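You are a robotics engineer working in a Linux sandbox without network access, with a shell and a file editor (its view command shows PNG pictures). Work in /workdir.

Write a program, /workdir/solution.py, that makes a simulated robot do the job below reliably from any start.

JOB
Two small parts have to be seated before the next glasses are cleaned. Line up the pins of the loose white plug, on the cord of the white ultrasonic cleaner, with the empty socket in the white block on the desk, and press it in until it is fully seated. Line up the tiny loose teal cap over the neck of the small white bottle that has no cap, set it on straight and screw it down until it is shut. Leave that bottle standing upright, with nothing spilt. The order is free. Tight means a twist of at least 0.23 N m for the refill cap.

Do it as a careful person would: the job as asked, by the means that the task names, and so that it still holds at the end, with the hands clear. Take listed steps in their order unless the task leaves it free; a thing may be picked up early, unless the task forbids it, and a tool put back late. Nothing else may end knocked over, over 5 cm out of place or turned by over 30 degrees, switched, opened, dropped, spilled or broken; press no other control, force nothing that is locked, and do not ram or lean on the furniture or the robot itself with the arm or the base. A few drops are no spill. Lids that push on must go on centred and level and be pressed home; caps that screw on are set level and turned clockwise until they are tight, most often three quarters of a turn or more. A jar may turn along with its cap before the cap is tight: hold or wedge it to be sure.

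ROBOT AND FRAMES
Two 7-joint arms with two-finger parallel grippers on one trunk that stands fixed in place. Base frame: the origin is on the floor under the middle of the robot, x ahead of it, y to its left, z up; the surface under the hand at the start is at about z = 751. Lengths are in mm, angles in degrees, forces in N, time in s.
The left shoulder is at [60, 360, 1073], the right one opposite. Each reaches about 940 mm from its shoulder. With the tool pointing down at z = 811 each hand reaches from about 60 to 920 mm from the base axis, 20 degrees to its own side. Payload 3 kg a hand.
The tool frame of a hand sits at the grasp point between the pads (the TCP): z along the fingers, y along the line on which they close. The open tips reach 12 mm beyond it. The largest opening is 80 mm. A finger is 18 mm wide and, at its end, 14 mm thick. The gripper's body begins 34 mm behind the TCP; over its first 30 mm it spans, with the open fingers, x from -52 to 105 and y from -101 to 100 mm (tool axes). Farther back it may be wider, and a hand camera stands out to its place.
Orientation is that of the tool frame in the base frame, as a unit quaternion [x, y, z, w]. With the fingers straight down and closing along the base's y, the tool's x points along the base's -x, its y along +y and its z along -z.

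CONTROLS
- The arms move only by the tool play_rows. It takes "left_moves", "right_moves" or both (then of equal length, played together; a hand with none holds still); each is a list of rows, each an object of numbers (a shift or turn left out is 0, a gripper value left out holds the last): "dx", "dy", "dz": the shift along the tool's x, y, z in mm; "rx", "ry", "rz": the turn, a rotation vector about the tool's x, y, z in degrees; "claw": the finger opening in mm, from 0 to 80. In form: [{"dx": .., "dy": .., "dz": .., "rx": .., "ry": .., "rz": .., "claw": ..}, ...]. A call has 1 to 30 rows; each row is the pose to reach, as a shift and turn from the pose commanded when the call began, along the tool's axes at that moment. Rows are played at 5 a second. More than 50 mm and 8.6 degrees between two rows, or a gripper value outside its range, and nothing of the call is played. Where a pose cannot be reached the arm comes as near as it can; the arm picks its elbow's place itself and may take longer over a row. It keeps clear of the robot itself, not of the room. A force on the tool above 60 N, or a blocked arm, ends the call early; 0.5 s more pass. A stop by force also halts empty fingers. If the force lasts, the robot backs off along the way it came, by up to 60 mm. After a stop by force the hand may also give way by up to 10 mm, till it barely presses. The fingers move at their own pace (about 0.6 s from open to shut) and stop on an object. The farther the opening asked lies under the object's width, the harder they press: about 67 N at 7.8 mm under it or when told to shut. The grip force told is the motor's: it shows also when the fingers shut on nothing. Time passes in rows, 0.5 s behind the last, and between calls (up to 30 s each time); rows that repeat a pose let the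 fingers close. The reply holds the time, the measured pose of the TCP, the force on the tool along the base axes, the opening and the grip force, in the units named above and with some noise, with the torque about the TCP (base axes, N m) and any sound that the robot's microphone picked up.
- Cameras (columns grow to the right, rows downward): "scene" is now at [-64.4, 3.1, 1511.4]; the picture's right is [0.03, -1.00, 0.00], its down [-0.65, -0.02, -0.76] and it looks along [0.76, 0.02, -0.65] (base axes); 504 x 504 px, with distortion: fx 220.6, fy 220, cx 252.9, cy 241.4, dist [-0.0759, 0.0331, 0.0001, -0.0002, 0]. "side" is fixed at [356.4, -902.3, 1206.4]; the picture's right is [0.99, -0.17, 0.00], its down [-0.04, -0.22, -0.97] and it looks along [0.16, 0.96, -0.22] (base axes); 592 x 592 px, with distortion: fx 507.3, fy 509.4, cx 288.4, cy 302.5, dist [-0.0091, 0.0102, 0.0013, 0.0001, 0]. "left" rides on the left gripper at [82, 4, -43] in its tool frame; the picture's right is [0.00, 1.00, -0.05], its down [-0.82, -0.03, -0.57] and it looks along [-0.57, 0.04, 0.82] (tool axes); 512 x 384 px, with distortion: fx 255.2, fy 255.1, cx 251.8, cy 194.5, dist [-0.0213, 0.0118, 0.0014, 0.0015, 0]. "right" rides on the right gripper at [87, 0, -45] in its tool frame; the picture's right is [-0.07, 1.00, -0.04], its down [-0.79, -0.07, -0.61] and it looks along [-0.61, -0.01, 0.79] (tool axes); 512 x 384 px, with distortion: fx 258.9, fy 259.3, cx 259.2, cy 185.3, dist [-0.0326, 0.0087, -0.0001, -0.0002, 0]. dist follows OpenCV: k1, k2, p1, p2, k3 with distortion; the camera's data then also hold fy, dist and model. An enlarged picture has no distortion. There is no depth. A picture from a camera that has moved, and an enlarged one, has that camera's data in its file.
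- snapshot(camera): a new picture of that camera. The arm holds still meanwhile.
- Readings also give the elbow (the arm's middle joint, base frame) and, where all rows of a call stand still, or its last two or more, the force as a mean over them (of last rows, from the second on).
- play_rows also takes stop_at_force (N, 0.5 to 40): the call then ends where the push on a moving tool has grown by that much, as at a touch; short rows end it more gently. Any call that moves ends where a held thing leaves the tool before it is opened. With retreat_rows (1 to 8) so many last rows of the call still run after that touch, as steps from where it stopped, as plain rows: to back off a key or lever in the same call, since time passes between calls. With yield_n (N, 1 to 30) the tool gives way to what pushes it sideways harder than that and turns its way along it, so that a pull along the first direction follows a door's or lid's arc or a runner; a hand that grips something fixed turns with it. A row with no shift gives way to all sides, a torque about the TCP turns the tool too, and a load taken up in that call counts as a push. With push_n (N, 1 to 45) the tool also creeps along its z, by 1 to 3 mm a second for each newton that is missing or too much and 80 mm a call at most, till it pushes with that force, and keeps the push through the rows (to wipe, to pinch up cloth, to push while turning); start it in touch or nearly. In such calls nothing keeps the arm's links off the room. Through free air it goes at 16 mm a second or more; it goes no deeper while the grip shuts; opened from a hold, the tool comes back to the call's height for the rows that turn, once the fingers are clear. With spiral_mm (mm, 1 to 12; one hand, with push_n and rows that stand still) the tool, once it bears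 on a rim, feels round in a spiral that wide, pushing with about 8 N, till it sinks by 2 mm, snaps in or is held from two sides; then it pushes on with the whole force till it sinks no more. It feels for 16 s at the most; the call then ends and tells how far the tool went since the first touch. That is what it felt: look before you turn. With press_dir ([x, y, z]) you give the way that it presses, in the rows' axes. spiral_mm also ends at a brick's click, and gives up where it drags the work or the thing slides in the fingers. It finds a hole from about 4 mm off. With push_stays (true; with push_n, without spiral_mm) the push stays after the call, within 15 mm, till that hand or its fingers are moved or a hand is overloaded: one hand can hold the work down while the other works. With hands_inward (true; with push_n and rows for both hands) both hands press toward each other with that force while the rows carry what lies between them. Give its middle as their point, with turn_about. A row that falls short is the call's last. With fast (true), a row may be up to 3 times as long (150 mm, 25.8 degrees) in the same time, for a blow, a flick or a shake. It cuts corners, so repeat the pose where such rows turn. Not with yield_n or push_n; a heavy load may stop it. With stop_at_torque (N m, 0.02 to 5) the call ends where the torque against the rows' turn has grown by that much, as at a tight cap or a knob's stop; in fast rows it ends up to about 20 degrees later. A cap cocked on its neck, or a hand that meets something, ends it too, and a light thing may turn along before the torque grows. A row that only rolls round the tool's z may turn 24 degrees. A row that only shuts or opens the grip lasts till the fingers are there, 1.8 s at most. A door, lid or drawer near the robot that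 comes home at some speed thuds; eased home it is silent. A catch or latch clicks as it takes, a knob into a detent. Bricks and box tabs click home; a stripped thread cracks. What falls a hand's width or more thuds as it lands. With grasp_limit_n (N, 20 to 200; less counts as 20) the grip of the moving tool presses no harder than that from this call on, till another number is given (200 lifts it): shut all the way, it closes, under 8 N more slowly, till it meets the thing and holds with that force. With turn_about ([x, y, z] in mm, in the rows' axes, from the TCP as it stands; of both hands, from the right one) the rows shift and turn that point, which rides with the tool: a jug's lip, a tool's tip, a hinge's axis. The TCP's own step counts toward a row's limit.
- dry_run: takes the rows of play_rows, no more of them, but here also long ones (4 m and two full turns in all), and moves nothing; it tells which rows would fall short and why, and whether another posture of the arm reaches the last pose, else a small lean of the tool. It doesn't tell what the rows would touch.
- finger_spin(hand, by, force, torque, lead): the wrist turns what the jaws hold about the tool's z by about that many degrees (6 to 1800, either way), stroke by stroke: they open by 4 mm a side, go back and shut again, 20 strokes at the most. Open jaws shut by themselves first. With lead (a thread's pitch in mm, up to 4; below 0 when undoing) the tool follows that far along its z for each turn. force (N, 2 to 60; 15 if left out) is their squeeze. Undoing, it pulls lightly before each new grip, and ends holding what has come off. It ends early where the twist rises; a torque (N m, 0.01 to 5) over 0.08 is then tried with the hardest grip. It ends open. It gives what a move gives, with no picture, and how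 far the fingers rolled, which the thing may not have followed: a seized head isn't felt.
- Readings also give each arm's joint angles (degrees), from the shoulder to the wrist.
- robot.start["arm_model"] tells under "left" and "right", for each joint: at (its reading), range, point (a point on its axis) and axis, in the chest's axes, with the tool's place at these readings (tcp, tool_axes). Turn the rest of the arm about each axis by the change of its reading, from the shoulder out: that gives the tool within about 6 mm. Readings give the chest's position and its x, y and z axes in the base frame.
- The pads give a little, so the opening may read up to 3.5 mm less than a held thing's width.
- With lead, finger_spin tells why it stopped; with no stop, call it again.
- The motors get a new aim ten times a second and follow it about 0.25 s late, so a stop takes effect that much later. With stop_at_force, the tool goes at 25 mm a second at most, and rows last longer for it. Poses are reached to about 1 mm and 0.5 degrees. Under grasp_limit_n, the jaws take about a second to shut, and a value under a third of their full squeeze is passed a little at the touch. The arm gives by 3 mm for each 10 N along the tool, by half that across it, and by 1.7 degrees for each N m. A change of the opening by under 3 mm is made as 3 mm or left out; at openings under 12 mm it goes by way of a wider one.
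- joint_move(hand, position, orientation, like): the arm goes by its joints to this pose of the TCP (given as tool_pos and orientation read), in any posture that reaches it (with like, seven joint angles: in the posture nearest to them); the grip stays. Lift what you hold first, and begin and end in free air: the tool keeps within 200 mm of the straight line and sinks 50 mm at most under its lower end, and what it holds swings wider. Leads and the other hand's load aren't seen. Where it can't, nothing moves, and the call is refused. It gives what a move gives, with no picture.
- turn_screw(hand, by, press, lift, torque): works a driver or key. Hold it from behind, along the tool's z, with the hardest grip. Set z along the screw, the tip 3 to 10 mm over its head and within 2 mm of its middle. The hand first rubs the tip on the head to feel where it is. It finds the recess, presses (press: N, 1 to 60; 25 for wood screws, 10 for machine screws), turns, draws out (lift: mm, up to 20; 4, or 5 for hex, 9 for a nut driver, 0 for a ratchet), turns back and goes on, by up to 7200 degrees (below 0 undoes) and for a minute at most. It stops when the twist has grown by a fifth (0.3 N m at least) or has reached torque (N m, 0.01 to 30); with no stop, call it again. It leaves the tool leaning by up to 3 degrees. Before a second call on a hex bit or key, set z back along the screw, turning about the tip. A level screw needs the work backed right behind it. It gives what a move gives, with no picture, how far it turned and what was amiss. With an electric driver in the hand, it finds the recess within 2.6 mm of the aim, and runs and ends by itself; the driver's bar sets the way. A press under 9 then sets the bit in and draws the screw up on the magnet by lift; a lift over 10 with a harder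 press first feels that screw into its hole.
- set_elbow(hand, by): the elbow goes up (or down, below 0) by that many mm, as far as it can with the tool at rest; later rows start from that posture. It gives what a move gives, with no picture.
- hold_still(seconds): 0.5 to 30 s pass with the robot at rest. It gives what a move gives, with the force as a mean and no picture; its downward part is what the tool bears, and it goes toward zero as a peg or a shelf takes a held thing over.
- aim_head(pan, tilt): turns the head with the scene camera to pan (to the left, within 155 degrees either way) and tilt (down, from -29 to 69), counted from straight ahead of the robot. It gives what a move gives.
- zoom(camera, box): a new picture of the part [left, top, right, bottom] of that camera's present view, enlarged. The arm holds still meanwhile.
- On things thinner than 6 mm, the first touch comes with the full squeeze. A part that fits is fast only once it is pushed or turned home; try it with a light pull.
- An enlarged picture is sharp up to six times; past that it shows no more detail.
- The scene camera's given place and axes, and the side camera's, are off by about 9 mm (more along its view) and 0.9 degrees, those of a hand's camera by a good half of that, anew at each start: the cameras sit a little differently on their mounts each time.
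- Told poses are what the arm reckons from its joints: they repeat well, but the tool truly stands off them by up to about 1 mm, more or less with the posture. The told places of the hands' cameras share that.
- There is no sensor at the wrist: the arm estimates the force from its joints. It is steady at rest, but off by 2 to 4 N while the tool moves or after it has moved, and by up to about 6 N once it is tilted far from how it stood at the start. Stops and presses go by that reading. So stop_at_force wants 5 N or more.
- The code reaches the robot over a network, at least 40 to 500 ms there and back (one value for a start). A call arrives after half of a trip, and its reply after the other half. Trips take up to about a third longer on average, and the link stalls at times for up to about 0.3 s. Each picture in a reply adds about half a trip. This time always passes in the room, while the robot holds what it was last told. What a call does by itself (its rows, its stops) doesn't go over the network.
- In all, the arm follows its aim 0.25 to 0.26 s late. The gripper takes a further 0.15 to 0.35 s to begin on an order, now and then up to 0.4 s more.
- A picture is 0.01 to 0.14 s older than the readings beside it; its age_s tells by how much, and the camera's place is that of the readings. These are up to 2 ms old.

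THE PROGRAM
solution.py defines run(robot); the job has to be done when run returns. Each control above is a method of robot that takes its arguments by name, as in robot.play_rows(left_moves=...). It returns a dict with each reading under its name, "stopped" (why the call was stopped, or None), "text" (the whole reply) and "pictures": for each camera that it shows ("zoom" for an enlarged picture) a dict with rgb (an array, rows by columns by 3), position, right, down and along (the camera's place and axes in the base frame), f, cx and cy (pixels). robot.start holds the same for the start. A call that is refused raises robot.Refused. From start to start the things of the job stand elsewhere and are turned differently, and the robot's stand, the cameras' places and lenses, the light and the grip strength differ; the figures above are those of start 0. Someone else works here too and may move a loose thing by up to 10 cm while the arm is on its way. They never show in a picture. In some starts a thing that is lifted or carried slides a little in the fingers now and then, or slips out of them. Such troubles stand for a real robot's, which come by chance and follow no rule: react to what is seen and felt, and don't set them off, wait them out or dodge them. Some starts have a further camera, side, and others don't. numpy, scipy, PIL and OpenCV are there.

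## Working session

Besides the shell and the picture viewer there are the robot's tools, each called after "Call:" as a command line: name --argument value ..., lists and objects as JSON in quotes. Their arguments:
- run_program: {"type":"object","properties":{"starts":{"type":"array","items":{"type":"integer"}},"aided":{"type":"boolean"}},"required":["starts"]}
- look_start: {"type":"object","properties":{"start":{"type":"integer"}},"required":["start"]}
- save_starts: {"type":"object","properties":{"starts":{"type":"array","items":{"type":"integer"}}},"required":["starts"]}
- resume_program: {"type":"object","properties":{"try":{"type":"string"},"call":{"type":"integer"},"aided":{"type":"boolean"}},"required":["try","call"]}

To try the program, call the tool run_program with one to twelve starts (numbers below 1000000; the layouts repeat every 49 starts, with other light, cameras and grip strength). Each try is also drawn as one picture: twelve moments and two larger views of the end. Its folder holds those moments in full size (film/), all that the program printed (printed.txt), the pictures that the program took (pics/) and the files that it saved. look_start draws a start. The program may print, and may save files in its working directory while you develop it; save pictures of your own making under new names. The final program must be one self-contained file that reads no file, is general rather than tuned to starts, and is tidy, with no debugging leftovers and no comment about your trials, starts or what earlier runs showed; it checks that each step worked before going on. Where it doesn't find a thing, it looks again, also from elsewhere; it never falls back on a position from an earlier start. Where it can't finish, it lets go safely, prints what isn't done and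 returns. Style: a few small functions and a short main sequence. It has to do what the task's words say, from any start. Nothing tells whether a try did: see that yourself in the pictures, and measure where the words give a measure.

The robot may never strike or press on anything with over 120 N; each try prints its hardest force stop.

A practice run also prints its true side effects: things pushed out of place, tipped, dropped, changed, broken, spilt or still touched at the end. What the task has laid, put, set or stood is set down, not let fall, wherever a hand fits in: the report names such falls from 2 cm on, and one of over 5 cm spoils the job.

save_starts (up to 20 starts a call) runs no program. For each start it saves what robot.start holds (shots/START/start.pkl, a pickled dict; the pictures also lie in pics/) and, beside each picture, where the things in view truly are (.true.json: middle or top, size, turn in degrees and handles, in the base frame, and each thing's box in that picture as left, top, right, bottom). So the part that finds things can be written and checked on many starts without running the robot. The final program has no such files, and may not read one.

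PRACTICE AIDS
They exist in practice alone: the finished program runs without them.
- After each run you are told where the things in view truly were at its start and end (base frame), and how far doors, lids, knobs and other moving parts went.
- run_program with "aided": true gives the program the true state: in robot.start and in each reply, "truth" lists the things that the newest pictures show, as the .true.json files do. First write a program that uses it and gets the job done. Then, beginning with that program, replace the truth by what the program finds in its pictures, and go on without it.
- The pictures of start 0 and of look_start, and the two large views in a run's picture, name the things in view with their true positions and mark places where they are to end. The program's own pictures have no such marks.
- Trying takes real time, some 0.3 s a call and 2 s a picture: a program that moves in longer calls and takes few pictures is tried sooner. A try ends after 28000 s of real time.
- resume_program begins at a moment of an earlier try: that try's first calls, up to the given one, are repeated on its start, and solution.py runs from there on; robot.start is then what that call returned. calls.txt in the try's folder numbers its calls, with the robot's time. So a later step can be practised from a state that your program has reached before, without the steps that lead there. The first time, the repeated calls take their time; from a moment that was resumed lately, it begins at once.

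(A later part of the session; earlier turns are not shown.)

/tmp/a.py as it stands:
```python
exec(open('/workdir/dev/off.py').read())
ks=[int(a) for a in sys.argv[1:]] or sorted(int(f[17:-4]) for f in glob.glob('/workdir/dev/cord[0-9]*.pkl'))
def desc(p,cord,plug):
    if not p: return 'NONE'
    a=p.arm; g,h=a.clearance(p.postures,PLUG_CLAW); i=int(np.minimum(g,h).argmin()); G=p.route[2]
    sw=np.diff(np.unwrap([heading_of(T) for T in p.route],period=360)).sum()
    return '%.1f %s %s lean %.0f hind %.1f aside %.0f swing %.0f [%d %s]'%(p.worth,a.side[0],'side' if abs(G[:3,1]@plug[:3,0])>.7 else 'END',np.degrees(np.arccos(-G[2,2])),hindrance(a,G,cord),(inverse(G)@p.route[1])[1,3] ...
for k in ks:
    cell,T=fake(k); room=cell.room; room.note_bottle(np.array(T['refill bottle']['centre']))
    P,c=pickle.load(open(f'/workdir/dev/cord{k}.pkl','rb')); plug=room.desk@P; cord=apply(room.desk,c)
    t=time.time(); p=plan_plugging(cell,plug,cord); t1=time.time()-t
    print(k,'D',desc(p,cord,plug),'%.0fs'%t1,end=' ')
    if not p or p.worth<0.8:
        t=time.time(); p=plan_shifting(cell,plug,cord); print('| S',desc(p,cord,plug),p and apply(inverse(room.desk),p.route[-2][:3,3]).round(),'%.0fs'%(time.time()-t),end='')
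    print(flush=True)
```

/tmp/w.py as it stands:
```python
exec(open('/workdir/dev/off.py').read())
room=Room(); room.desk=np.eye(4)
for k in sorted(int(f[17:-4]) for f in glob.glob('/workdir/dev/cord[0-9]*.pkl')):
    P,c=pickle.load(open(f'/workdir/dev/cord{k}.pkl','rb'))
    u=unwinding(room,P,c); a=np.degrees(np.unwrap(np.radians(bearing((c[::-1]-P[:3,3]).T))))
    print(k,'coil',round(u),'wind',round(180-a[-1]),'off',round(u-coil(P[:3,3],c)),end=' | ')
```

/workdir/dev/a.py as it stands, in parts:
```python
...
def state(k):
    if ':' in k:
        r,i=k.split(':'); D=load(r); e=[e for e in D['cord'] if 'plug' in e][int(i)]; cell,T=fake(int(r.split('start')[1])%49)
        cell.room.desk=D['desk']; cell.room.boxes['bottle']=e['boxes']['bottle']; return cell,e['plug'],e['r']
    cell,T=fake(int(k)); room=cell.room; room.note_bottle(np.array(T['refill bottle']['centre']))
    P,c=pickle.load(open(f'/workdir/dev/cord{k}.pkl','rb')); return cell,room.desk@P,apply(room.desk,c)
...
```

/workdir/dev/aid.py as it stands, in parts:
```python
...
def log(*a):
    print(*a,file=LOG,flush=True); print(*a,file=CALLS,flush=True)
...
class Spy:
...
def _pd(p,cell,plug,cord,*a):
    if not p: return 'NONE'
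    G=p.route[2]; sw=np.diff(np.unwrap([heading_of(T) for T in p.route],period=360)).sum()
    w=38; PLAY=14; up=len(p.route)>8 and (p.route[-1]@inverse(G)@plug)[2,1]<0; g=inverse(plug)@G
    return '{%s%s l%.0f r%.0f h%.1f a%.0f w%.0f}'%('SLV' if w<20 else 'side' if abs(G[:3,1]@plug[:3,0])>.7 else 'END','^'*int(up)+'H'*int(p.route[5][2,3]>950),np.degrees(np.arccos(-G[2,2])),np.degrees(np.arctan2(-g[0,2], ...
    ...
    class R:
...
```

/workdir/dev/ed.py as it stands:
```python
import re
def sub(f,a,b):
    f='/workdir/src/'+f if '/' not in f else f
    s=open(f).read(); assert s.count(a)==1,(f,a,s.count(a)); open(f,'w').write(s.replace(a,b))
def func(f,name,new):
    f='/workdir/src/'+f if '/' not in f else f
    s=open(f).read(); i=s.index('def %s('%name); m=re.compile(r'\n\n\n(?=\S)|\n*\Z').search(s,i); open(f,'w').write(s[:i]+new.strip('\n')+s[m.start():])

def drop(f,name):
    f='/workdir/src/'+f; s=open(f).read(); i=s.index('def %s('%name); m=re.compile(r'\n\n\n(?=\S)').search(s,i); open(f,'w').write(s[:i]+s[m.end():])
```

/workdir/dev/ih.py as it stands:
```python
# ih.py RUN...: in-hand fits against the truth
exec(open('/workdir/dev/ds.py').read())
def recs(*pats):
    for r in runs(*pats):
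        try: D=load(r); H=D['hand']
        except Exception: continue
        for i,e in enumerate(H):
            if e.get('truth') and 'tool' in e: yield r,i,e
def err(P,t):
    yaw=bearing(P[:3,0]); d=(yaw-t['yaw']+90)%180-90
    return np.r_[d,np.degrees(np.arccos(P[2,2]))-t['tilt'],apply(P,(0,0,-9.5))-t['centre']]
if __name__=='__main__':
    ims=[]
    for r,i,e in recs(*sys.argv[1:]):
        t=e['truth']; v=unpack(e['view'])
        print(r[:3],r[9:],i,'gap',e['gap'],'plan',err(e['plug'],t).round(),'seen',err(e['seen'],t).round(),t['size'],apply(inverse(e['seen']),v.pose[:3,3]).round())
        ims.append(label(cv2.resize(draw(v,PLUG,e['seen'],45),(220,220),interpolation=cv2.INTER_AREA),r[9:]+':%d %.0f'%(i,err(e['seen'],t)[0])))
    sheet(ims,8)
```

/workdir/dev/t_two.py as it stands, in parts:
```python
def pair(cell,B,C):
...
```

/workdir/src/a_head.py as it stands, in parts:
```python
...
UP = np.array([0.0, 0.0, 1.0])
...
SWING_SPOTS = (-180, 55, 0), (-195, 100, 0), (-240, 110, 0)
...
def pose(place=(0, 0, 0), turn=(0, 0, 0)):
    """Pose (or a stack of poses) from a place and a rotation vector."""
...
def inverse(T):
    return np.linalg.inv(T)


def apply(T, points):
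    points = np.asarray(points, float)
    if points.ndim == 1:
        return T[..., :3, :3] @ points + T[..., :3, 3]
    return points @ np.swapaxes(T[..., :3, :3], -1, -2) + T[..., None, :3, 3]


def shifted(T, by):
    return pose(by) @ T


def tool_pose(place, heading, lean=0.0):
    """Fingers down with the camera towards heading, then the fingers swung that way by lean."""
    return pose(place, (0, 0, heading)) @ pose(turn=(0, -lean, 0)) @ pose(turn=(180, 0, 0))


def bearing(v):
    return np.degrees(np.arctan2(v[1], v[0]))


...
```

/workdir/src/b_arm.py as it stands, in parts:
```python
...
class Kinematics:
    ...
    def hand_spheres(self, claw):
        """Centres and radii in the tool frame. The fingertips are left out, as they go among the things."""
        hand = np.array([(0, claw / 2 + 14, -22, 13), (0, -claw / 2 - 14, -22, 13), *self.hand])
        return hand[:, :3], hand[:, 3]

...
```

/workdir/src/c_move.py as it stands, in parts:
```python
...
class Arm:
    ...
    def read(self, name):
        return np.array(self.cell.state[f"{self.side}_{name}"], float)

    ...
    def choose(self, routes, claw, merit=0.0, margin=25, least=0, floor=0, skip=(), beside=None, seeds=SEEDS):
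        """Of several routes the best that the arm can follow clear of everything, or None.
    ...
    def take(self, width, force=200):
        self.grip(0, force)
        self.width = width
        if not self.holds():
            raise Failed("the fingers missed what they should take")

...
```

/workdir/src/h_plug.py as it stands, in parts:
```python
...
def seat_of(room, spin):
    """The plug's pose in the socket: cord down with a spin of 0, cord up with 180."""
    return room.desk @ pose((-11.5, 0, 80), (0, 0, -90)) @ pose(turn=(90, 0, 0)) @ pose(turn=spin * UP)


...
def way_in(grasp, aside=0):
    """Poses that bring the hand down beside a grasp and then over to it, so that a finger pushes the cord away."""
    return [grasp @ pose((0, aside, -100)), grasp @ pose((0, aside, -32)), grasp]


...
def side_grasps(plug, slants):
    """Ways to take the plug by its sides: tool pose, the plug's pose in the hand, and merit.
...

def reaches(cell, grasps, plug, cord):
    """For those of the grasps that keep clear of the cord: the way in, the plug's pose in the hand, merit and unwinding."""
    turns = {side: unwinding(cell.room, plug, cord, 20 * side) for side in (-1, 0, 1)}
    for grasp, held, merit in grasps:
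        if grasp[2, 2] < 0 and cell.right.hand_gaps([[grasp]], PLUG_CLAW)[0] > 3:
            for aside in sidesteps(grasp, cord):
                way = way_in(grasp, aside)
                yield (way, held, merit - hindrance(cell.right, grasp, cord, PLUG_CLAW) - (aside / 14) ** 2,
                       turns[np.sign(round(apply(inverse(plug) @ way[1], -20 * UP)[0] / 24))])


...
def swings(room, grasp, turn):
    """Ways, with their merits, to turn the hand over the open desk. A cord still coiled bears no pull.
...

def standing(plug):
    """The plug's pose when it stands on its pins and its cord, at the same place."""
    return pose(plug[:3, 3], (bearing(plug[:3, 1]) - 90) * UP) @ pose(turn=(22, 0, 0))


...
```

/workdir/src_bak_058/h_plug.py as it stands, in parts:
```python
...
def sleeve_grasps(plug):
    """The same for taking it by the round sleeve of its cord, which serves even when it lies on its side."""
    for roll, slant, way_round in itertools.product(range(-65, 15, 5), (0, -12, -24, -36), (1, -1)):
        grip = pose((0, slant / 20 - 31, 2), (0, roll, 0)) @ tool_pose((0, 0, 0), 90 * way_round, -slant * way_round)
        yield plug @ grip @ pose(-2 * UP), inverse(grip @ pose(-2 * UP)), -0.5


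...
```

View /tmp/m.png

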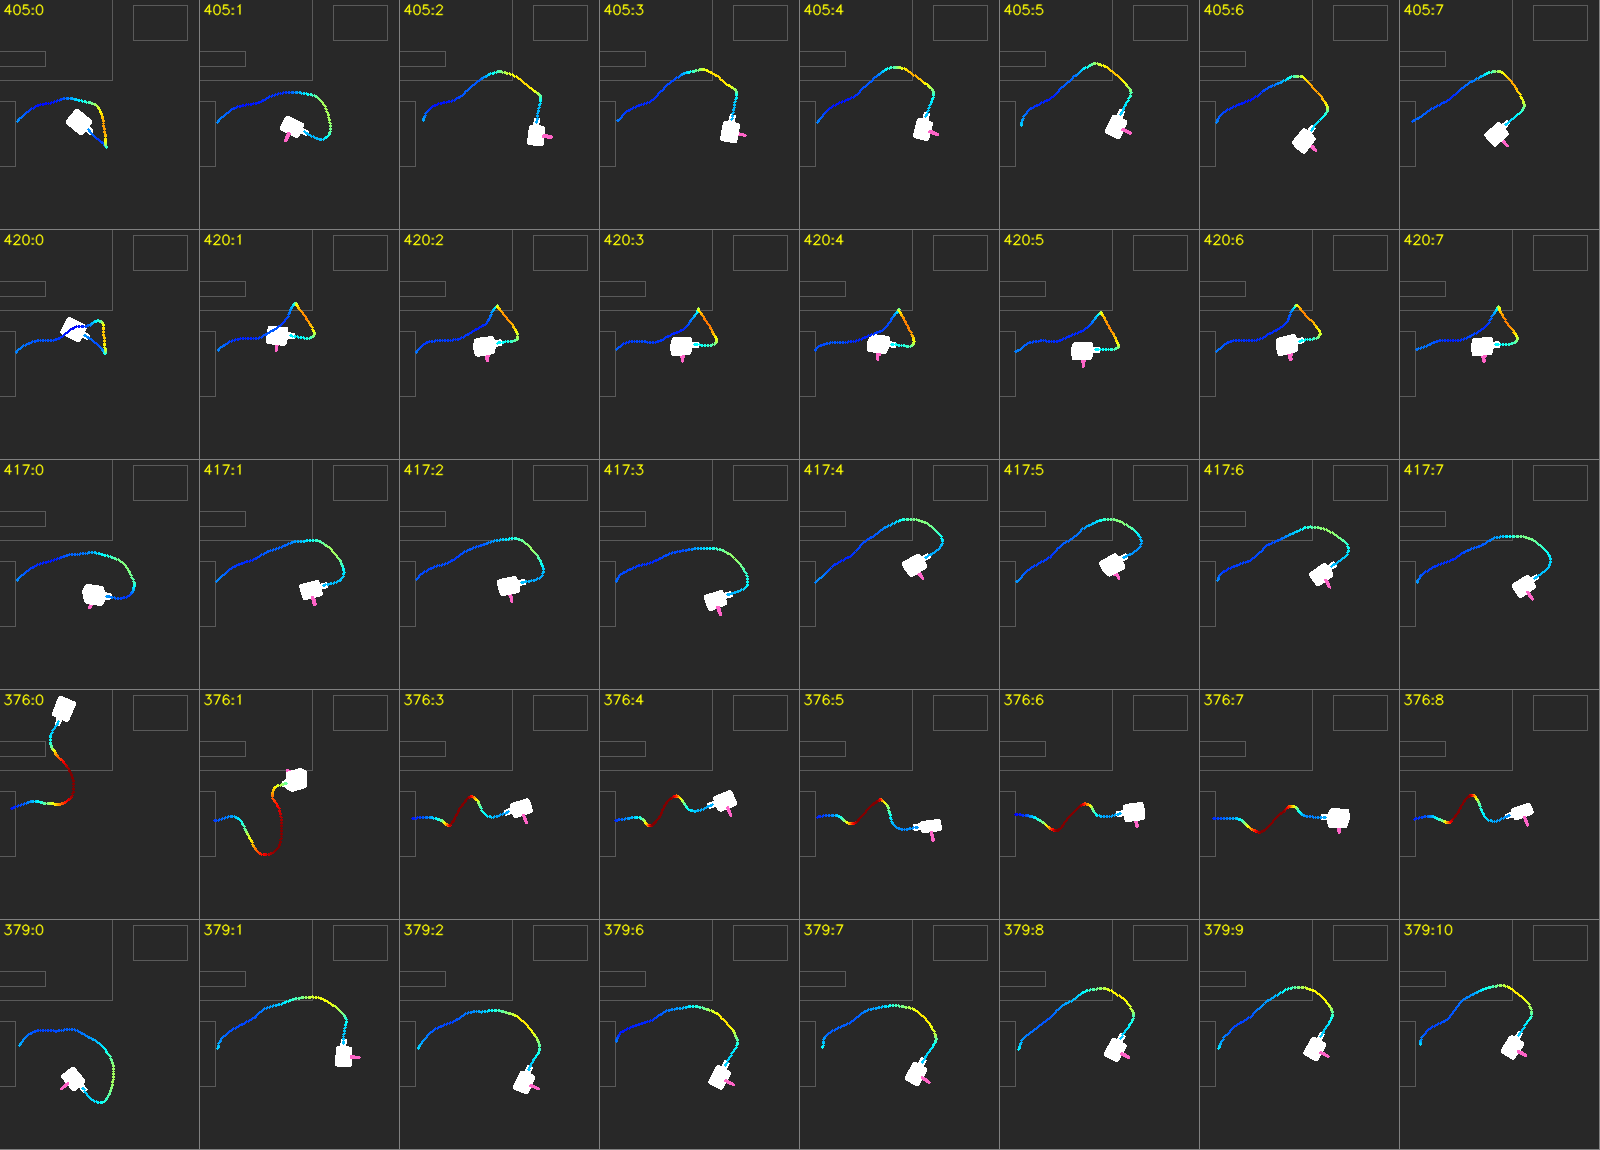

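```bash
cd /workdir; ls -lt dev/*.py | head -20; wc -l dev/ih.py dev/t_two.py dev/t_help.py dev/pinch.py dev/t1[1-4].py; cat dev/t_help.py | head -60; ls /tmp/*.py
```

```text
-rw-r--r-- 1 agent agent  787 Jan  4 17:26 dev/t15.py
-rw-r--r-- 1 agent agent 1383 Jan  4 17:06 dev/drift.py
-rw-r--r-- 1 agent agent 1646 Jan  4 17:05 dev/a.py
-rw-r--r-- 1 agent agent  838 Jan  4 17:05 dev/rod9.py
-rw-r--r-- 1 agent agent  266 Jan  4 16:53 dev/t14.py
-rw-r--r-- 1 agent agent 2013 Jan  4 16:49 dev/s3.py
-rw-r--r-- 1 agent agent 1352 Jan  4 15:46 dev/t13.py
-rw-r--r-- 1 agent agent  919 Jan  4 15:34 dev/rod8.py
-rw-r--r-- 1 agent agent 7511 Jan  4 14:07 dev/aid.py
-rw-r--r-- 1 agent agent  146 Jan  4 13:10 dev/t3.py
-rw-r--r-- 1 agent agent 1065 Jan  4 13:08 dev/rod6.py
-rw-r--r-- 1 agent agent 1006 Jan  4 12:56 dev/rod5.py
-rw-r--r-- 1 agent agent 1028 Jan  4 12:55 dev/rod4.py
-rw-r--r-- 1 agent agent 1877 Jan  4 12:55 dev/rod3.py
-rw-r--r-- 1 agent agent 1543 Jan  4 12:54 dev/rod2.py
-rw-r--r-- 1 agent agent 1938 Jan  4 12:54 dev/rod.py
-rw-r--r-- 1 agent agent 1568 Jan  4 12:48 dev/t12.py
-rw-r--r-- 1 agent agent  559 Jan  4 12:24 dev/ed.py
-rw-r--r-- 1 agent agent  831 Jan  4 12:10 dev/pics.py
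-rw-r--r-- 1 agent agent 1338 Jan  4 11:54 dev/tops.py
   18 dev/ih.py
   61 dev/t_two.py
   36 dev/t_help.py
   26 dev/pinch.py
   36 dev/t11.py
   26 dev/t12.py
   21 dev/t13.py
    7 dev/t14.py
  231 total
def run(robot):
    cell=Cell(robot); T=tr(cell); desk=cell.room.desk=true_desk(cell); a=cell.right
    cell.room.place('bottle',T['refill bottle']['centre'],22,107)
    N=['ultrasonic cleaner plug']
    for arm in (cell.left,cell.right): arm.move(arm.rest)
    cell.do('aim_head',pan=0,tilt=45)
    sc=View(cell.do('snapshot',camera='scene')['pictures']['scene'])
    d=apply(inverse(sc.pose),apply(desk,(-130,150,0))); u=sc.middle+sc.focal*d[:2]/d[2]; r=210*sc.focal/d[2]
    def shot(): cell.do('zoom',camera='scene',box=[int(v) for v in (*(u-r),*(u+r))])
    shot()
    for rnd,stage in enumerate([(-230,100),(-220,20)]):
        p=tr(cell)[N[0]]
        P=pose(p['centre'],(0,0,p['yaw']))@pose(turn=(min(29,p['tilt']),0,0))@pose((0,0,-2.5))
        c=apply(P,(0,0,12)); cl=apply(inverse(desk),c)
        nat=np.degrees(np.arctan2(stage[1]-292,stage[0]+165)-np.arctan2(cl[1]-292,cl[0]+165))
        if rnd: nat=(80-(p['yaw']-T['socket']['yaw']-180)+180)%360-180
        R=[];M=[];D=[]
        for mis in (0,15,-15,30,-30,45,-45):
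          for h in (90,-90):
            for lean in (0,20,35,45,55):
              for roll in (0,10):
                g=tool_pose(c+[0,0,2],p['yaw']+h+mis,lean)@pose(turn=(0,0,roll))@pose((0,0,-6))
                for f in (0.4,1):
                  e=pose(apply(desk,(*stage,cl[2])),(0,0,nat*f))@shifted(g,-c)
                  R.append([g@pose((0,0,-90)),g,shifted(g,(0,0,5)),shifted(e,(0,0,20)),e,e@pose((0,0,-90))]); M.append(-(mis/45)**2+f*.5); D.append((mis,lean,roll,nat*f))
        t=time.time()
        chs=[(ch[2],arm,ch) for arm in (cell.right,cell.left) if (ch:=arm.choose(R,56,M))]
        if not chs: log('none'); return
        _,a,ch=max(chs,key=lambda x:x[0]); r=ch[0]; rr=r; r=210*sc.focal/d[2]
        log('plan',time.time()-t,a.side,ch[1:],D[np.argmin([abs(np.array(x)-rr).sum() for x in R])])
        a.grip(56); a.travel(ch[1]); show(a,'travel',N)
        a.move(rr[1],20); show(a,'down',N); log(a.clearance(a.read('joint angles')[None],56)); cell.do('snapshot',camera=a.side)
        a.grip(0,40); show(a,'grip',N)
        for g in rr[2:5]: a.move(g,20); show(a,'mv',N)
        a.grip(60); show(a,'open',N)
        a.move(rr[5],20); show(a,'up',N); a.park(); shot(); show(a,'park',N)
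/tmp/a.py
/tmp/b.py
/tmp/bd.py
/tmp/be.py
/tmp/c.py
/tmp/c1.py
/tmp/c2.py
/tmp/e.py
/tmp/g.py
/tmp/h.py
/tmp/h_plug_old.py
/tmp/m.py
/tmp/o.py
/tmp/o2.py
/tmp/q.py
/tmp/r.py
/tmp/rod7.py
/tmp/s.py
/tmp/side.py
/tmp/t.py
/tmp/tr.py
/tmp/tw.py
/tmp/v.py
/tmp/w.py
/tmp/x.py
```

```bash
cd /workdir && cat dev/t14.py dev/t13.py dev/w.py | cut -c1-220; grep -l "SLV" runs/*/log.txt | head -20; head -30 dev/rod9.py | cut -c1-200
```

```text
def run(robot):
    cell=resumed(robot,DESK,CORR); cell.room.boxes['bottle']=BOTTLE0
    def go():
        p=plan_plugging(cell,PLUG0,CORD0)
        with watch(cell,p): attempt(insert_plug,p,PLUG0)
        press_plug(cell); cell.park()
    attempt(go); finish(cell)
def plan_righting(cell, plug, cord):
    room, routes, merits, sense = cell.room, [], [], -np.sign(plug[2, 0])
    for way, held, merit, _ in reaches(cell, end_grasps(plug), plug, cord):
        here = (inverse(room.desk) @ way[2])[:3, 3] * (1, 1, 0)
        for over, back, spot, last in itertools.product((230, 200, 170, 140), (100, 130), ((-190,150,0),(-220,130,0)), ((-190, 20, 0), (-240, 30, 0))):
            swing = twirl(room, way[2], np.linspace(here, spot, 4) + 70 * UP, sense * over)
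            rest = standing(pose(room.at(*last), sense * (over-back) * UP) @ pose(turn=turn_of(plug)))
            routes.append([*way, shifted(way[2], 15 * UP), *swing, *way_down(room, rest, held)])
            merits.append(merit + elbow_room(room, spot) + elbow_room(room, last) + 2 * sense * (swing[0] @ held)[2, 0] + over/50)
    return best_plan(arm.choose(routes, PLUG_CLAW, merits, margin=20, least=3) for arm in cell.arms)
trace('plan_righting',_pd)
def run(robot):
    cell=resumed(robot,DESK,CORR); cell.room.boxes['bottle']=BOTTLE0
    def go():
        plug,cord=PLUG0,CORD0
        for k in range(3):
            p=plan_righting(cell,plug,cord)
            with watch(cell,p): attempt(shift_plug,p,plug)
            plug,cord=find_plug(cell); cell.right.park()
            if plan_plugging(cell,plug,cord): break
    attempt(go); finish(cell)
exec(open('/workdir/dev/ds.py').read())
os.path.exists('/tmp/m.png') and os.remove('/tmp/m.png')
def up(e,r):
    v=unpack(e['view']); im=bgr(v); im=np.clip(im*(220/np.percentile(im,99)),0,255).astype(np.uint8)
    if v.pose[2,1]>0: im=im[::-1,::-1].copy()
    return label(cv2.resize(im,(360,270)),r[9:]+' #'+str(e['n']))
ims=[]
for a in sys.argv[1:]:
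    r,*ix=a.split(':'); W=load(r)['watch']; ims+=[up(e,r) for e in ([W[int(i)] for i in ix] or W)]
sheet(ims,min(4,len(ims)) if len(ims)!=6 else 3)
runs/053_start18/log.txt
runs/053_start32/log.txt
runs/053_start37/log.txt
runs/053_start43/log.txt
runs/054_start203/log.txt
runs/056_start211/log.txt
runs/056_start212/log.txt
runs/056_start213/log.txt
exec(open('/workdir/dev/rod3.py').read())
for k in ks:
    cell,plug,cord=state(k); I=inverse(cell.room.desk); P=I@plug; c=apply(I,cord); n0=bearing(P[:3,1]); rod=Rod(P,c); print(k,'nose %.0f'%n0,P[:2,3].round(),c[::15,:2].round().tolist())
    x=np.zeros(3*rod.N); xy=P[:2,3].copy()
    for a in range(20,141,20):
        def f(xy):
            global x,F,w
            T=rest(*xy,n0+a); x,F,M,E=rod.solve(x,T); w=wrench(T,F,M); return np.r_[F[:2]/.15,w[0]/2.5,w[1]/4]
        for it in range(5):
            r=f(xy); J=np.array([f(xy+d)-r for d in 2*np.eye(2)]).T/2; xy-=np.clip(np.linalg.lstsq(J,r,rcond=None)[0],-10,10)
        r=f(xy); R=pose(turn=a*UP)[:2,:2]
        print('  yaw %4d at'%a,xy.round(),'pivot',np.linalg.solve(np.eye(2)-R,xy-R@P[:2,3]).round(),'F',F.round(2),'roll %.1f yaw %.1f pitch %.1f'%w,'cost %.1f'%length(r))
```

```bash
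cd /workdir && for r in 053_start18 053_start32 053_start37 053_start43 054_start203 056_start211 056_start212 056_start213; do echo "== $r"; awk '/SLV/{print substr($0,1,30), substr($0,index($0,"{")); on=1; s=""; next} on&&/ gap /{match($0,/ gap [0-9.]+ [0-9.]+/); split(substr($0,RSTART,RLENGTH),g," "); if(g[2]<30) s=s" "g[2]"/"g[3]} on&&/(shift_plug|insert_plug)/{print "   ",s,substr($0,1,80); on=0; nx=1} nx&&/fit_plug/{print "      ->",substr($0,1,80); nx=0}' runs/$r/long.txt | head -9; done; grep -n -A12 "def sleeve\|SLEEVE" src_bak_056/h_plug.py | head -40
```

```text
== 053_start18
#97 plan_plugging Plan(-3.02 l {SLV^ l43 r-28 h0.2 a-12 w164} 
     24.4/0.0 24.4/0.2 24.4/0.0 24.4/0.0 24.4/0.1 24.4/0.1 24.4/0.0 24.4/0.1 24.4/0.0 24.4/0.1 24.4/0.1 24.4/0.0 24.6/0.1 24.6/0.6 24.4/0.1 24.4/0.1 0.0/44.8 23.5/0.1 24.1/0.0 #123 insert_plug FAILED the fingers missed what they should take
      -> #161 fit_plug Fit(0.94 [631.7  16.2 771.3] z[-0.1  -0.5   0.86] h168) n4 sc 134 
== 053_start32
#94 plan_plugging Plan(-3.04 r {SLV^ l30 r35 h1.7 a0 w-131} (6s)
     23.7/0.0 23.7/0.1 23.7/0.2 23.7/0.0 23.7/0.1 23.7/0.0 23.7/0.0 23.7/0.0 23.7/0.1 23.7/0.1 23.7/0.1 23.9/0.5 24.1/3.2 24.2/3.7 24.4/4.8 24.6/5.7 9.1/67.2 9.2/67.2 9.4/67.3 9.4/67.3 9.5/67.5 9.5/66.4 9.2/66.9 9.2/67.0 / 9.2/67.2 / 9.2/67.0 / 23.7/0.0 24.2/0.0 #139 insert_plug   
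== 053_start37
#98 plan_plugging Plan(-5.08 r {SLV^ l44 r14 h1.1 a16 w-182} 
     24.0/0.1 24.0/0.1 24.0/0.1 24.0/0.1 24.0/0.0 24.0/0.0 24.0/0.1 24.0/0.1 24.0/0.1 24.0/0.0 24.0/0.0 24.1/0.7 23.8/0.1 23.7/0.0 23.6/0.1 23.4/0.1 0.0/25.1 23.8/0.1 24.0/0.1 #130 insert_plug FAILED the fingers missed what they should take
== 053_start43
#92 plan_plugging Plan(-1.40 r {SLV^ l40 r-28 h0.0 a12 w179} (10s)
     24.6/0.0 24.6/0.1 24.6/0.1 24.6/0.1 24.6/0.1 24.6/0.1 24.6/0.0 24.6/0.1 24.6/0.0 24.6/0.0 24.6/0.0 24.6/0.3 24.6/0.3 24.6/0.0 24.6/0.0 24.6/0.1 8.6/56.9 0.0/38.1 24.0/0.0 24.0/0.0 #125 insert_plug FAILED what the hand carried slipped out or got caught
== 054_start203
#174 plan_plugging Plan(-6.23  {SLV^ l52 r10 h4.2 a0 w-237} (13s)
     #209 shift_plug   
      -> #245 fit_plug Fit(0.94 [ 589.2 -120.2  782.8] z[-0.46 -0.13  0.88] h74) n4 sc 12
== 056_start211
#248 plan_plugging Plan(-2.48  {SLV^ l24 r10 h0.2 a-0 w205} 
     #278 shift_plug   
      -> #315 fit_plug Fit(0.95 [856.8 -25.7 780.6] z[-0.28  0.24  0.93] h50) n4 sc 83 
#844 plan_plugging Plan(-2.14  {SLV^ l23 r10 h0.1 a-0 w212} 
     23.5/0.0 23.5/0.2 23.5/0.1 23.5/0.1 23.5/0.0 23.5/0.1 23.5/0.0 23.5/0.1 23.5/0.1 23.5/0.0 23.5/0.1 23.5/0.0 23.5/0.1 23.5/0.1 23.5/0.1 23.5/0.1 9.8/23.0 0.0/17.6 24.1/0.0 24.1/0.1 #872 insert_plug FAILED what the hand carried slipped out or got caught
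      -> #913 fit_plug Fit(0.96 [847.  -30.3 781.4] z[-0.16  0.21  0.96] h43) n4 sc 80 
== 056_start212
#97 plan_plugging Plan(-4.88 l {SLV^ l30 r-15 h3.8 a-0 w-176} (7s)
     #131 shift_plug   
      -> #163 fit_plug Fit(0.96 [ 576.7 -114.4  770.1] z[-0.66 -0.23  0.71] h42) n4 sc 11
== 056_start213
#91 plan_plugging Plan(-0.23 r {SLV^ l25 r10 h0.0 a0 w-21} (15s)
     23.8/0.2 23.8/0.1 23.8/0.1 23.8/0.2 23.8/0.0 23.8/0.0 23.8/0.0 23.8/0.0 23.8/0.1 23.8/0.1 23.8/0.0 23.8/0.0 23.8/0.0 23.8/0.0 23.8/0.1 23.8/0.1 9.5/65.2 9.5/65.2 9.5/65.1 9.5/64.6 9.5/64.8 9.5/64.9 9.5/65.0 9.5/65.2 9.5/65.3 9.5/64.8 9.5/65.2 / 9.5/65.1 / 9.5/65.3 / 24.5/0.0 24.5/0.2 #131 insert_plug   
43:    return SLEEVE_WIDTH if (inverse(plug) @ grasp)[1, 3] < -25 else PLUG_WIDTH
44-
45-
46-def hindrance(arm, grasp, cord, claw):
47-    """How badly the hand gets into the cord, or its fingertips into other things, on the way to a grasp."""
48-    gap, height = arm.cell.room.clearance(apply(grasp, [[(0, side * (claw / 2 + 7), 2) for side in (1, -1)]]), 11, ())
49-    swept = np.concatenate([apply(inverse(grasp), cord) + back * UP for back in range(0, 100, 6)])
50-    centres, radii = arm.kin.hand_spheres(claw)
51-    depths = (radii + 5 - cdist(swept, centres)).reshape(17, -1).max(1)
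52-    return depths.clip(0).sum() / (claw - 12) + max(0, 4 - gap[0], 6 - height[0])
53-
54-
55-def sidesteps(grasp, cord, claw):
--
77:def sleeve_grasps(plug):
78-    """The same for taking it by the round sleeve of its cord, which serves even when it lies on its side."""
79-    for roll, slant, way_round in itertools.product(range(-65, 15, 5), (0, -12, -24, -36), (1, -1)):
80-        grip = pose((0, slant / 20 - 31, 2), (0, roll, 0)) @ tool_pose((0, 0, 0), 90 * way_round, -slant * way_round)
81-        yield plug @ grip @ pose(-2 * UP), inverse(grip @ pose(-2 * UP)), -0.5
82-
83-
84-def end_grasps(plug):
85-    """The same for taking it by its ends, beside the cord."""
86-    for slant, way_round in itertools.product(range(0, 360, 10), (0, 180)):
87-        grip = tool_pose(2 * UP, way_round, slant) @ pose(-19.5 * UP)
88-        yield plug @ grip, inverse(grip), -1 - 3 * grip[2, 2] ** 8
89-
```

```bash
cd /workdir && cat > /tmp/g2.py <<'E'
import re,glob
for f in sorted(glob.glob('runs/0[5-8]*/log.txt')):
    last=None; out=[]; cl=''
    for l in open(f):
        m=re.search(r'plan_plugging Plan\((\S+) (\w).*(\{.*\})',l)
        if m: last=m[2]+m[3]; ex=''
        m=re.match(r'  (touch|spiral|in) ([\d.-]+) ',l)
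        if m and last: ex+=' '+m[1][0]+m[2]
        m=re.search(r'insert_plug (.*)',l)
        if m and last:
            if '^' in last: out.append(last+ex+' '+m[1][7:32].strip())
            last=None
        if 'not in the socket' in l and out and 'TROUBLE' in l: out.append('FELL')
        if l.startswith('CLEANER'): cl=l[14:].strip()
    if out: print(f[5:-8],cl,' ; '.join(out)[:330])
E
python /tmp/g2.py
```

```text
053_start13 [0. 0. 0.] r{side^ l27 r5 h0.6 a8 w118} t11.5 i7.4 
053_start18 [0. 0. 0.] l{SLV^ l43 r-28 h0.2 a-12 w164} the fingers missed what t ; l{side^ l63 r-22 h0.9 a-24 w128} the plug is no longer whe
053_start28 [ -4. -41.   0.] r{side^ l26 r-5 h0.0 a0 w129} t6.1 i6.1 
053_start32 [ 22. -64.   0.] r{SLV^ l30 r35 h1.7 a0 w-131} t5.9 i5.9 
053_start37 [0. 0. 0.] r{SLV^ l44 r14 h1.1 a16 w-182} the fingers missed what t
053_start43 [0. 0. 0.] r{SLV^ l40 r-28 h0.0 a12 w179} what the hand carried sli
056_start211 [0. 0. 0.] r{side^ l49 r23 h0.1 a0 w-190} the fingers missed what t ; r{side^ l30 r11 h0.0 a0 w212} the fingers missed what t ; r{SLV^ l23 r10 h0.1 a-0 w212} what the hand carried sli ; r{side^ l31 r12 h0.0 a-0 w200} the fingers missed what t
056_start213 [  42. -101.    0.] r{SLV^ l25 r10 h0.0 a0 w-21} t11.4 i9.6 
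057_start221 [0. 0. 0.] r{side^ l27 r0 h0.3 a-0 w93} t5.4 i4.4 
058_start240 [ -3. -13.   0.] l{side^ l45 r8 h0.0 a-0 w-62} t11.9 i7.9 
058_start243 [ 12. -34.   0.] r{side^ l1 r0 h0.0 a0 w41} t7.5 i7.5 
060_start260 [  46. -110.    0.] r{side^ l31 r28 h0.0 a0 w199} t9.6 i7.0 
060_start262 [ 34. -67.   0.] r{side^ l14 r22 h0.0 a0 w-20} t13.6 i13.6 
063_start262 [ 2. -2.  0.] r{side^ l14 r0 h0.0 a0 w-372} t12.0 i10.7 
070_start307 [ 23. -77.   0.] r{side^ l27 r5 h1.1 a4 w125} the plug has turned in th ; r{side^ l27 r5 h0.0 a0 w114} t19.7 s8.4 i3.1  ; FELL ; r{side^ l40 r-21 h2.6 a0 w99} what the hand carried sli
070_start311 [ 2. -1.  0.] r{side^ l21 r5 h0.0 a0 w-378} t14.5 i6.8 
071_start326 [0. 0. 0.] r{side^ l4 r0 h0.0 a0 w-86} t13.0 i10.4 
081_start376 [-10.  -2.   0.] r{side^ l33 r4 h0.0 a0 w-77} what the hand carried sli
```

```bash
cd /workdir && cp -r src src_bak_081 && cat > /tmp/e.py <<'E'
exec(open('/workdir/dev/ed.py').read())
sub('h_plug.py','''def reaches(cell''','''def sleeve_grasps(plug):
    """The same for taking it by the round sleeve of its cord, which serves however it has rolled."""
    for roll, slant, way_round in itertools.product(range(0, 360, 10), (0, 15, 30), (1, -1)):
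        grip = pose((0, -32, 2), (0, roll, 0)) @ tool_pose((0, 0, 0), 90 * way_round, slant * way_round) @ pose(-4 * UP)
        yield plug @ grip, inverse(grip), slant / 30


def reaches(cell''')
sub('h_plug.py','''def standing(plug):''','''def plan_handing(cell, plug, cord):
    """Plans for the left hand to hold the plug up by its sleeve and for the right to take it from there, or None."""
    room, pairs = cell.room, []
    grasps = sorted(reaches(cell, sleeve_grasps(plug), plug, cord), key=lambda grasp: -grasp[2])[:24]
    for spot, roll, heading in itertools.product(SWING_SPOTS[::2], (0, 45, 90), (180, 150)):
        offer = room.desk @ pose(spot + 140 * UP, heading * UP) @ pose(turn=(10, 0, 0)) @ pose(turn=(0, roll, 0))
        routes, merits = [], []
        for way, held, merit, turn in grasps:
            for swing, ease in swings(room, way[2], turn + heading - 270):
                routes.append([*way, shifted(way[2], 20 * UP), *swing, offer @ inverse(held)])
                merits.append(merit + ease)
        if give := cell.left.choose(routes, 44, merits, margin=20, least=3):
            takes = [[*way_in(offer @ inverse(held)), *(seat_of(room, 0) @ pose(out * UP) @ inverse(held) for out in (50, 11))]
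                     for _, held, merit in side_grasps(offer, range(18, 70, 8)) if merit == 0]
            if take := cell.right.choose(takes, 44, margin=20, least=3, beside=give.postures[-1]):
                pairs.append((give, take))
            DBG.append((spot[0], roll, heading, round(float(give.worth), 1), take and round(float(take.worth), 1)))  # DEBUG
    return max(pairs, key=lambda pair: pair[0].worth + pair[1].worth, default=None)


def standing(plug):''')
E
python /tmp/e.py; cat > dev/hd.py <<'E'
import sys
ARGS=sys.argv[1:]
__name__='x'
exec(open('/workdir/dev/a.py').read())
for st in ARGS:
    cell,plug,cord=state(st); DBG=[]; t=time.time()
    r=plan_handing(cell,plug,cord); P=inverse(cell.room.desk)@plug
    print(st,P[:2,3].round(),'nose %.0f roll %.0f'%(bearing(P[:3,1]),np.degrees(np.arctan2(-plug[2,0],plug[2,2]))),'n%d'%len(list(reaches(cell, sleeve_grasps(plug), plug, cord))),r and '%.1f %s take %.1f'%(r[0].worth,_pd(r[0],0,plug,cord),r[1].worth),'%.0fs'%(time.time()-t),DBG if os.environ.get('V') else '',flush=True)
E
cat > dev/par.sh <<'E'
#!/bin/bash
export OMP_NUM_THREADS=1 OPENBLAS_NUM_THREADS=1; cd /workdir; s=$1; shift; n=$(( ($#+1)/2 ))
python $s "${@:1:$n}" > /tmp/o1 2>&1 & [ $# -gt 1 ] && python $s "${@:$((n+1))}" > /tmp/o2 2>&1; wait; cat /tmp/o1; [ $# -gt 1 ] && cat /tmp/o2
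E
chmod +x dev/par.sh; V=1 dev/par.sh dev/hd.py 081_start405:0 081_start405:1 081_start420:0 081_start420:2 081_start417:0 081_start376:3 081_start379:0 081_start379:1
```

```text
081_start405:0 [-164.  162.] nose 50 roll 0 n2 None 6s [(-180, 45, 180, -11.2, None), (-180, 45, 150, -11.0, None), (-180, 90, 180, -15.7, None), (-180, 90, 150, -15.4, None), (-240, 0, 180, -11.1, None), (-240, 45, 180, -11.1, None), (-240, 45, 150, -11.0, None), (-240, 90, 180, -11.4, None), (-240, 90, 150, -15.5, None)]
081_start405:1 [-174.  136.] nose 64 roll 70 n36 None 7s [(-180, 90, 180, 2.1, None), (-240, 90, 180, 2.1, None), (-240, 90, 150, 2.4, None)]
081_start420:0 [-119.  173.] nose 62 roll 0 n0 None 0s []
081_start420:2 [-152.  151.] nose 100 roll 60 n24 None 10s [(-180, 90, 180, 2.8, None), (-180, 90, 150, 1.3, None), (-240, 45, 180, 1.3, None), (-240, 90, 180, 2.8, None), (-240, 90, 150, 2.7, None)]
081_start417:0 [-190.  132.] nose 81 roll 44 n18 None 3s [(-180, 90, 180, 1.8, None), (-180, 90, 150, 1.8, None), (-240, 45, 180, 1.8, None), (-240, 45, 150, 1.8, None), (-240, 90, 180, 1.8, None), (-240, 90, 150, 1.8, None)]
081_start376:3 [-142.   70.] nose -68 roll -70 n26 -3.9 {END l29 r70 h6.2 a0 w-26} take 2.3 13s [(-180, 0, 180, 2.4, None), (-180, 0, 150, -3.1, 1.1), (-240, 0, 180, 2.3, None), (-240, 0, 150, -3.9, 2.3)]
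081_start379:0 [-238.  173.] nose 41 roll 69 n42 None 33s []
081_start379:1 [-193.   33.] nose 177 roll 71 n18 None 4s []
```

```bash
cd /workdir && cat > /tmp/q.py <<'E'
__name__='x'
exec(open('/workdir/dev/a.py').read())
cell,plug,cord=state('081_start405:1'); L,R=cell.left.kin,cell.right.kin
lc,lr=L.hand_spheres(20); rc,rr=R.hand_spheres(52)
for y in (-32,-42,-52):
  for roll in (-90,-70,-45,0):
    out=[]
    for slant in (0,15,30):
      for wl in (1,-1):
        g=pose((0,y,2),(0,roll,0))@tool_pose((0,0,0),90*wl,slant*wl)@pose(-4*UP); A=apply(g,lc); o=[]
        for s in (18,34,50):
            b=[]
            for wr in (1,-1):
                h=tool_pose((0,0,0),90*wr,-s*wr)@pose(-7*UP); B=apply(h,rc); b.append((cdist(A,B)-rr-lr[:,None]).min())
            o.append('%d/%d'%tuple(b))
        out.append('s%d%s:'%(slant,'+-'[wl<0])+','.join(o))
    print(y,roll,'  '.join(out))
E
OMP_NUM_THREADS=1 python /tmp/q.py
```

```text
-32 -90 s0+:0/0,11/11,0/0  s0-:-8/-8,-7/-7,-6/-6  s15+:13/16,8/8,-3/-3  s15-:3/3,7/7,10/10  s30+:18/6,14/12,9/9  s30-:18/6,23/12,27/27
-32 -70 s0+:-12/-11,-15/-15,-19/-19  s0-:-18/-18,-13/-13,-6/-7  s15+:-9/-9,-20/-20,-33/-33  s15-:-3/-8,3/-18,9/1  s30+:-15/-22,-15/-16,-10/-10  s30-:6/-22,19/-16,26/11
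-32 -45 s0+:-26/-29,-24/-37,-41/-41  s0-:-24/-29,-13/-37,-6/-32  s15+:-23/-24,-35/-44,-24/-24  s15-:-10/-24,-3/-44,7/-11  s30+:-39/-39,-21/-23,0/0  s30-:-3/-38,7/-23,22/10
-32 0 s0+:-44/-44,-36/-45,-40/-48  s0-:-26/-32,-28/-45,-17/-48  s15+:-34/-35,-33/-44,-25/-18  s15-:-32/-35,-22/-44,-3/-18  s30+:-38/-40,-18/-19,-6/-27  s30-:-25/-40,-5/-19,14/1
-42 -90 s0+:9/9,11/11,-3/-3  s0-:-4/-4,-2/-2,1/1  s15+:16/12,7/7,-1/-1  s15-:10/10,14/14,18/18  s30+:19/4,17/15,15/15  s30-:26/4,31/15,36/36
-42 -70 s0+:-9/-9,-11/-17,-24/-24  s0-:-13/-13,-6/-17,0/-1  s15+:-11/-15,-22/-22,-27/-27  s15-:4/-15,11/-16,18/9  s30+:-13/-27,-9/-10,-1/-1  s30-:16/-27,28/-10,35/20
-42 -45 s0+:-32/-32,-25/-46,-34/-34  s0-:-14/-26,-6/-46,1/-22  s15+:-27/-30,-30/-34,-16/-16  s15-:-6/-30,1/-34,15/-1  s30+:-30/-36,-11/-13,9/9  s30-:0/-36,15/-13,31/19
-42 0 s0+:-37/-37,-44/-48,-34/-39  s0-:-24/-29,-26/-48,-8/-39  s15+:-42/-42,-28/-36,-26/-24  s15-:-32/-36,-12/-36,6/-8  s30+:-31/-32,-18/-27,0/-18  s30-:-15/-32,4/-13,24/7
-52 -90 s0+:15/15,8/8,-3/-3  s0-:1/1,5/5,9/9  s15+:15/10,8/8,2/2  s15-:17/10,23/19,27/27  s30+:22/4,22/20,22/22  s30-:34/4,40/20,45/45
-52 -70 s0+:-7/-10,-13/-16,-25/-25  s0-:-5/-10,2/-16,9/6  s15+:-15/-20,-20/-20,-18/-18  s15-:12/-20,20/-10,27/18  s30+:-8/-26,-1/-2,8/8  s30-:25/-26,37/-2,44/29
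-52 -45 s0+:-25/-25,-30/-44,-32/-32  s0-:-8/-21,-2/-44,8/-12  s15+:-36/-36,-26/-26,-10/-10  s15-:-4/-34,8/-24,23/8  s30+:-21/-28,-1/-3,16/16  s30-:7/-28,23/-3,40/29
-52 0 s0+:-29/-29,-43/-48,-25/-30  s0-:-27/-27,-18/-48,1/-30  s15+:-43/-43,-25/-27,-21/-25  s15-:-22/-40,-2/-27,16/1  s30+:-22/-24,-14/-34,5/-25  s30-:-5/-24,14/-11,34/15
```

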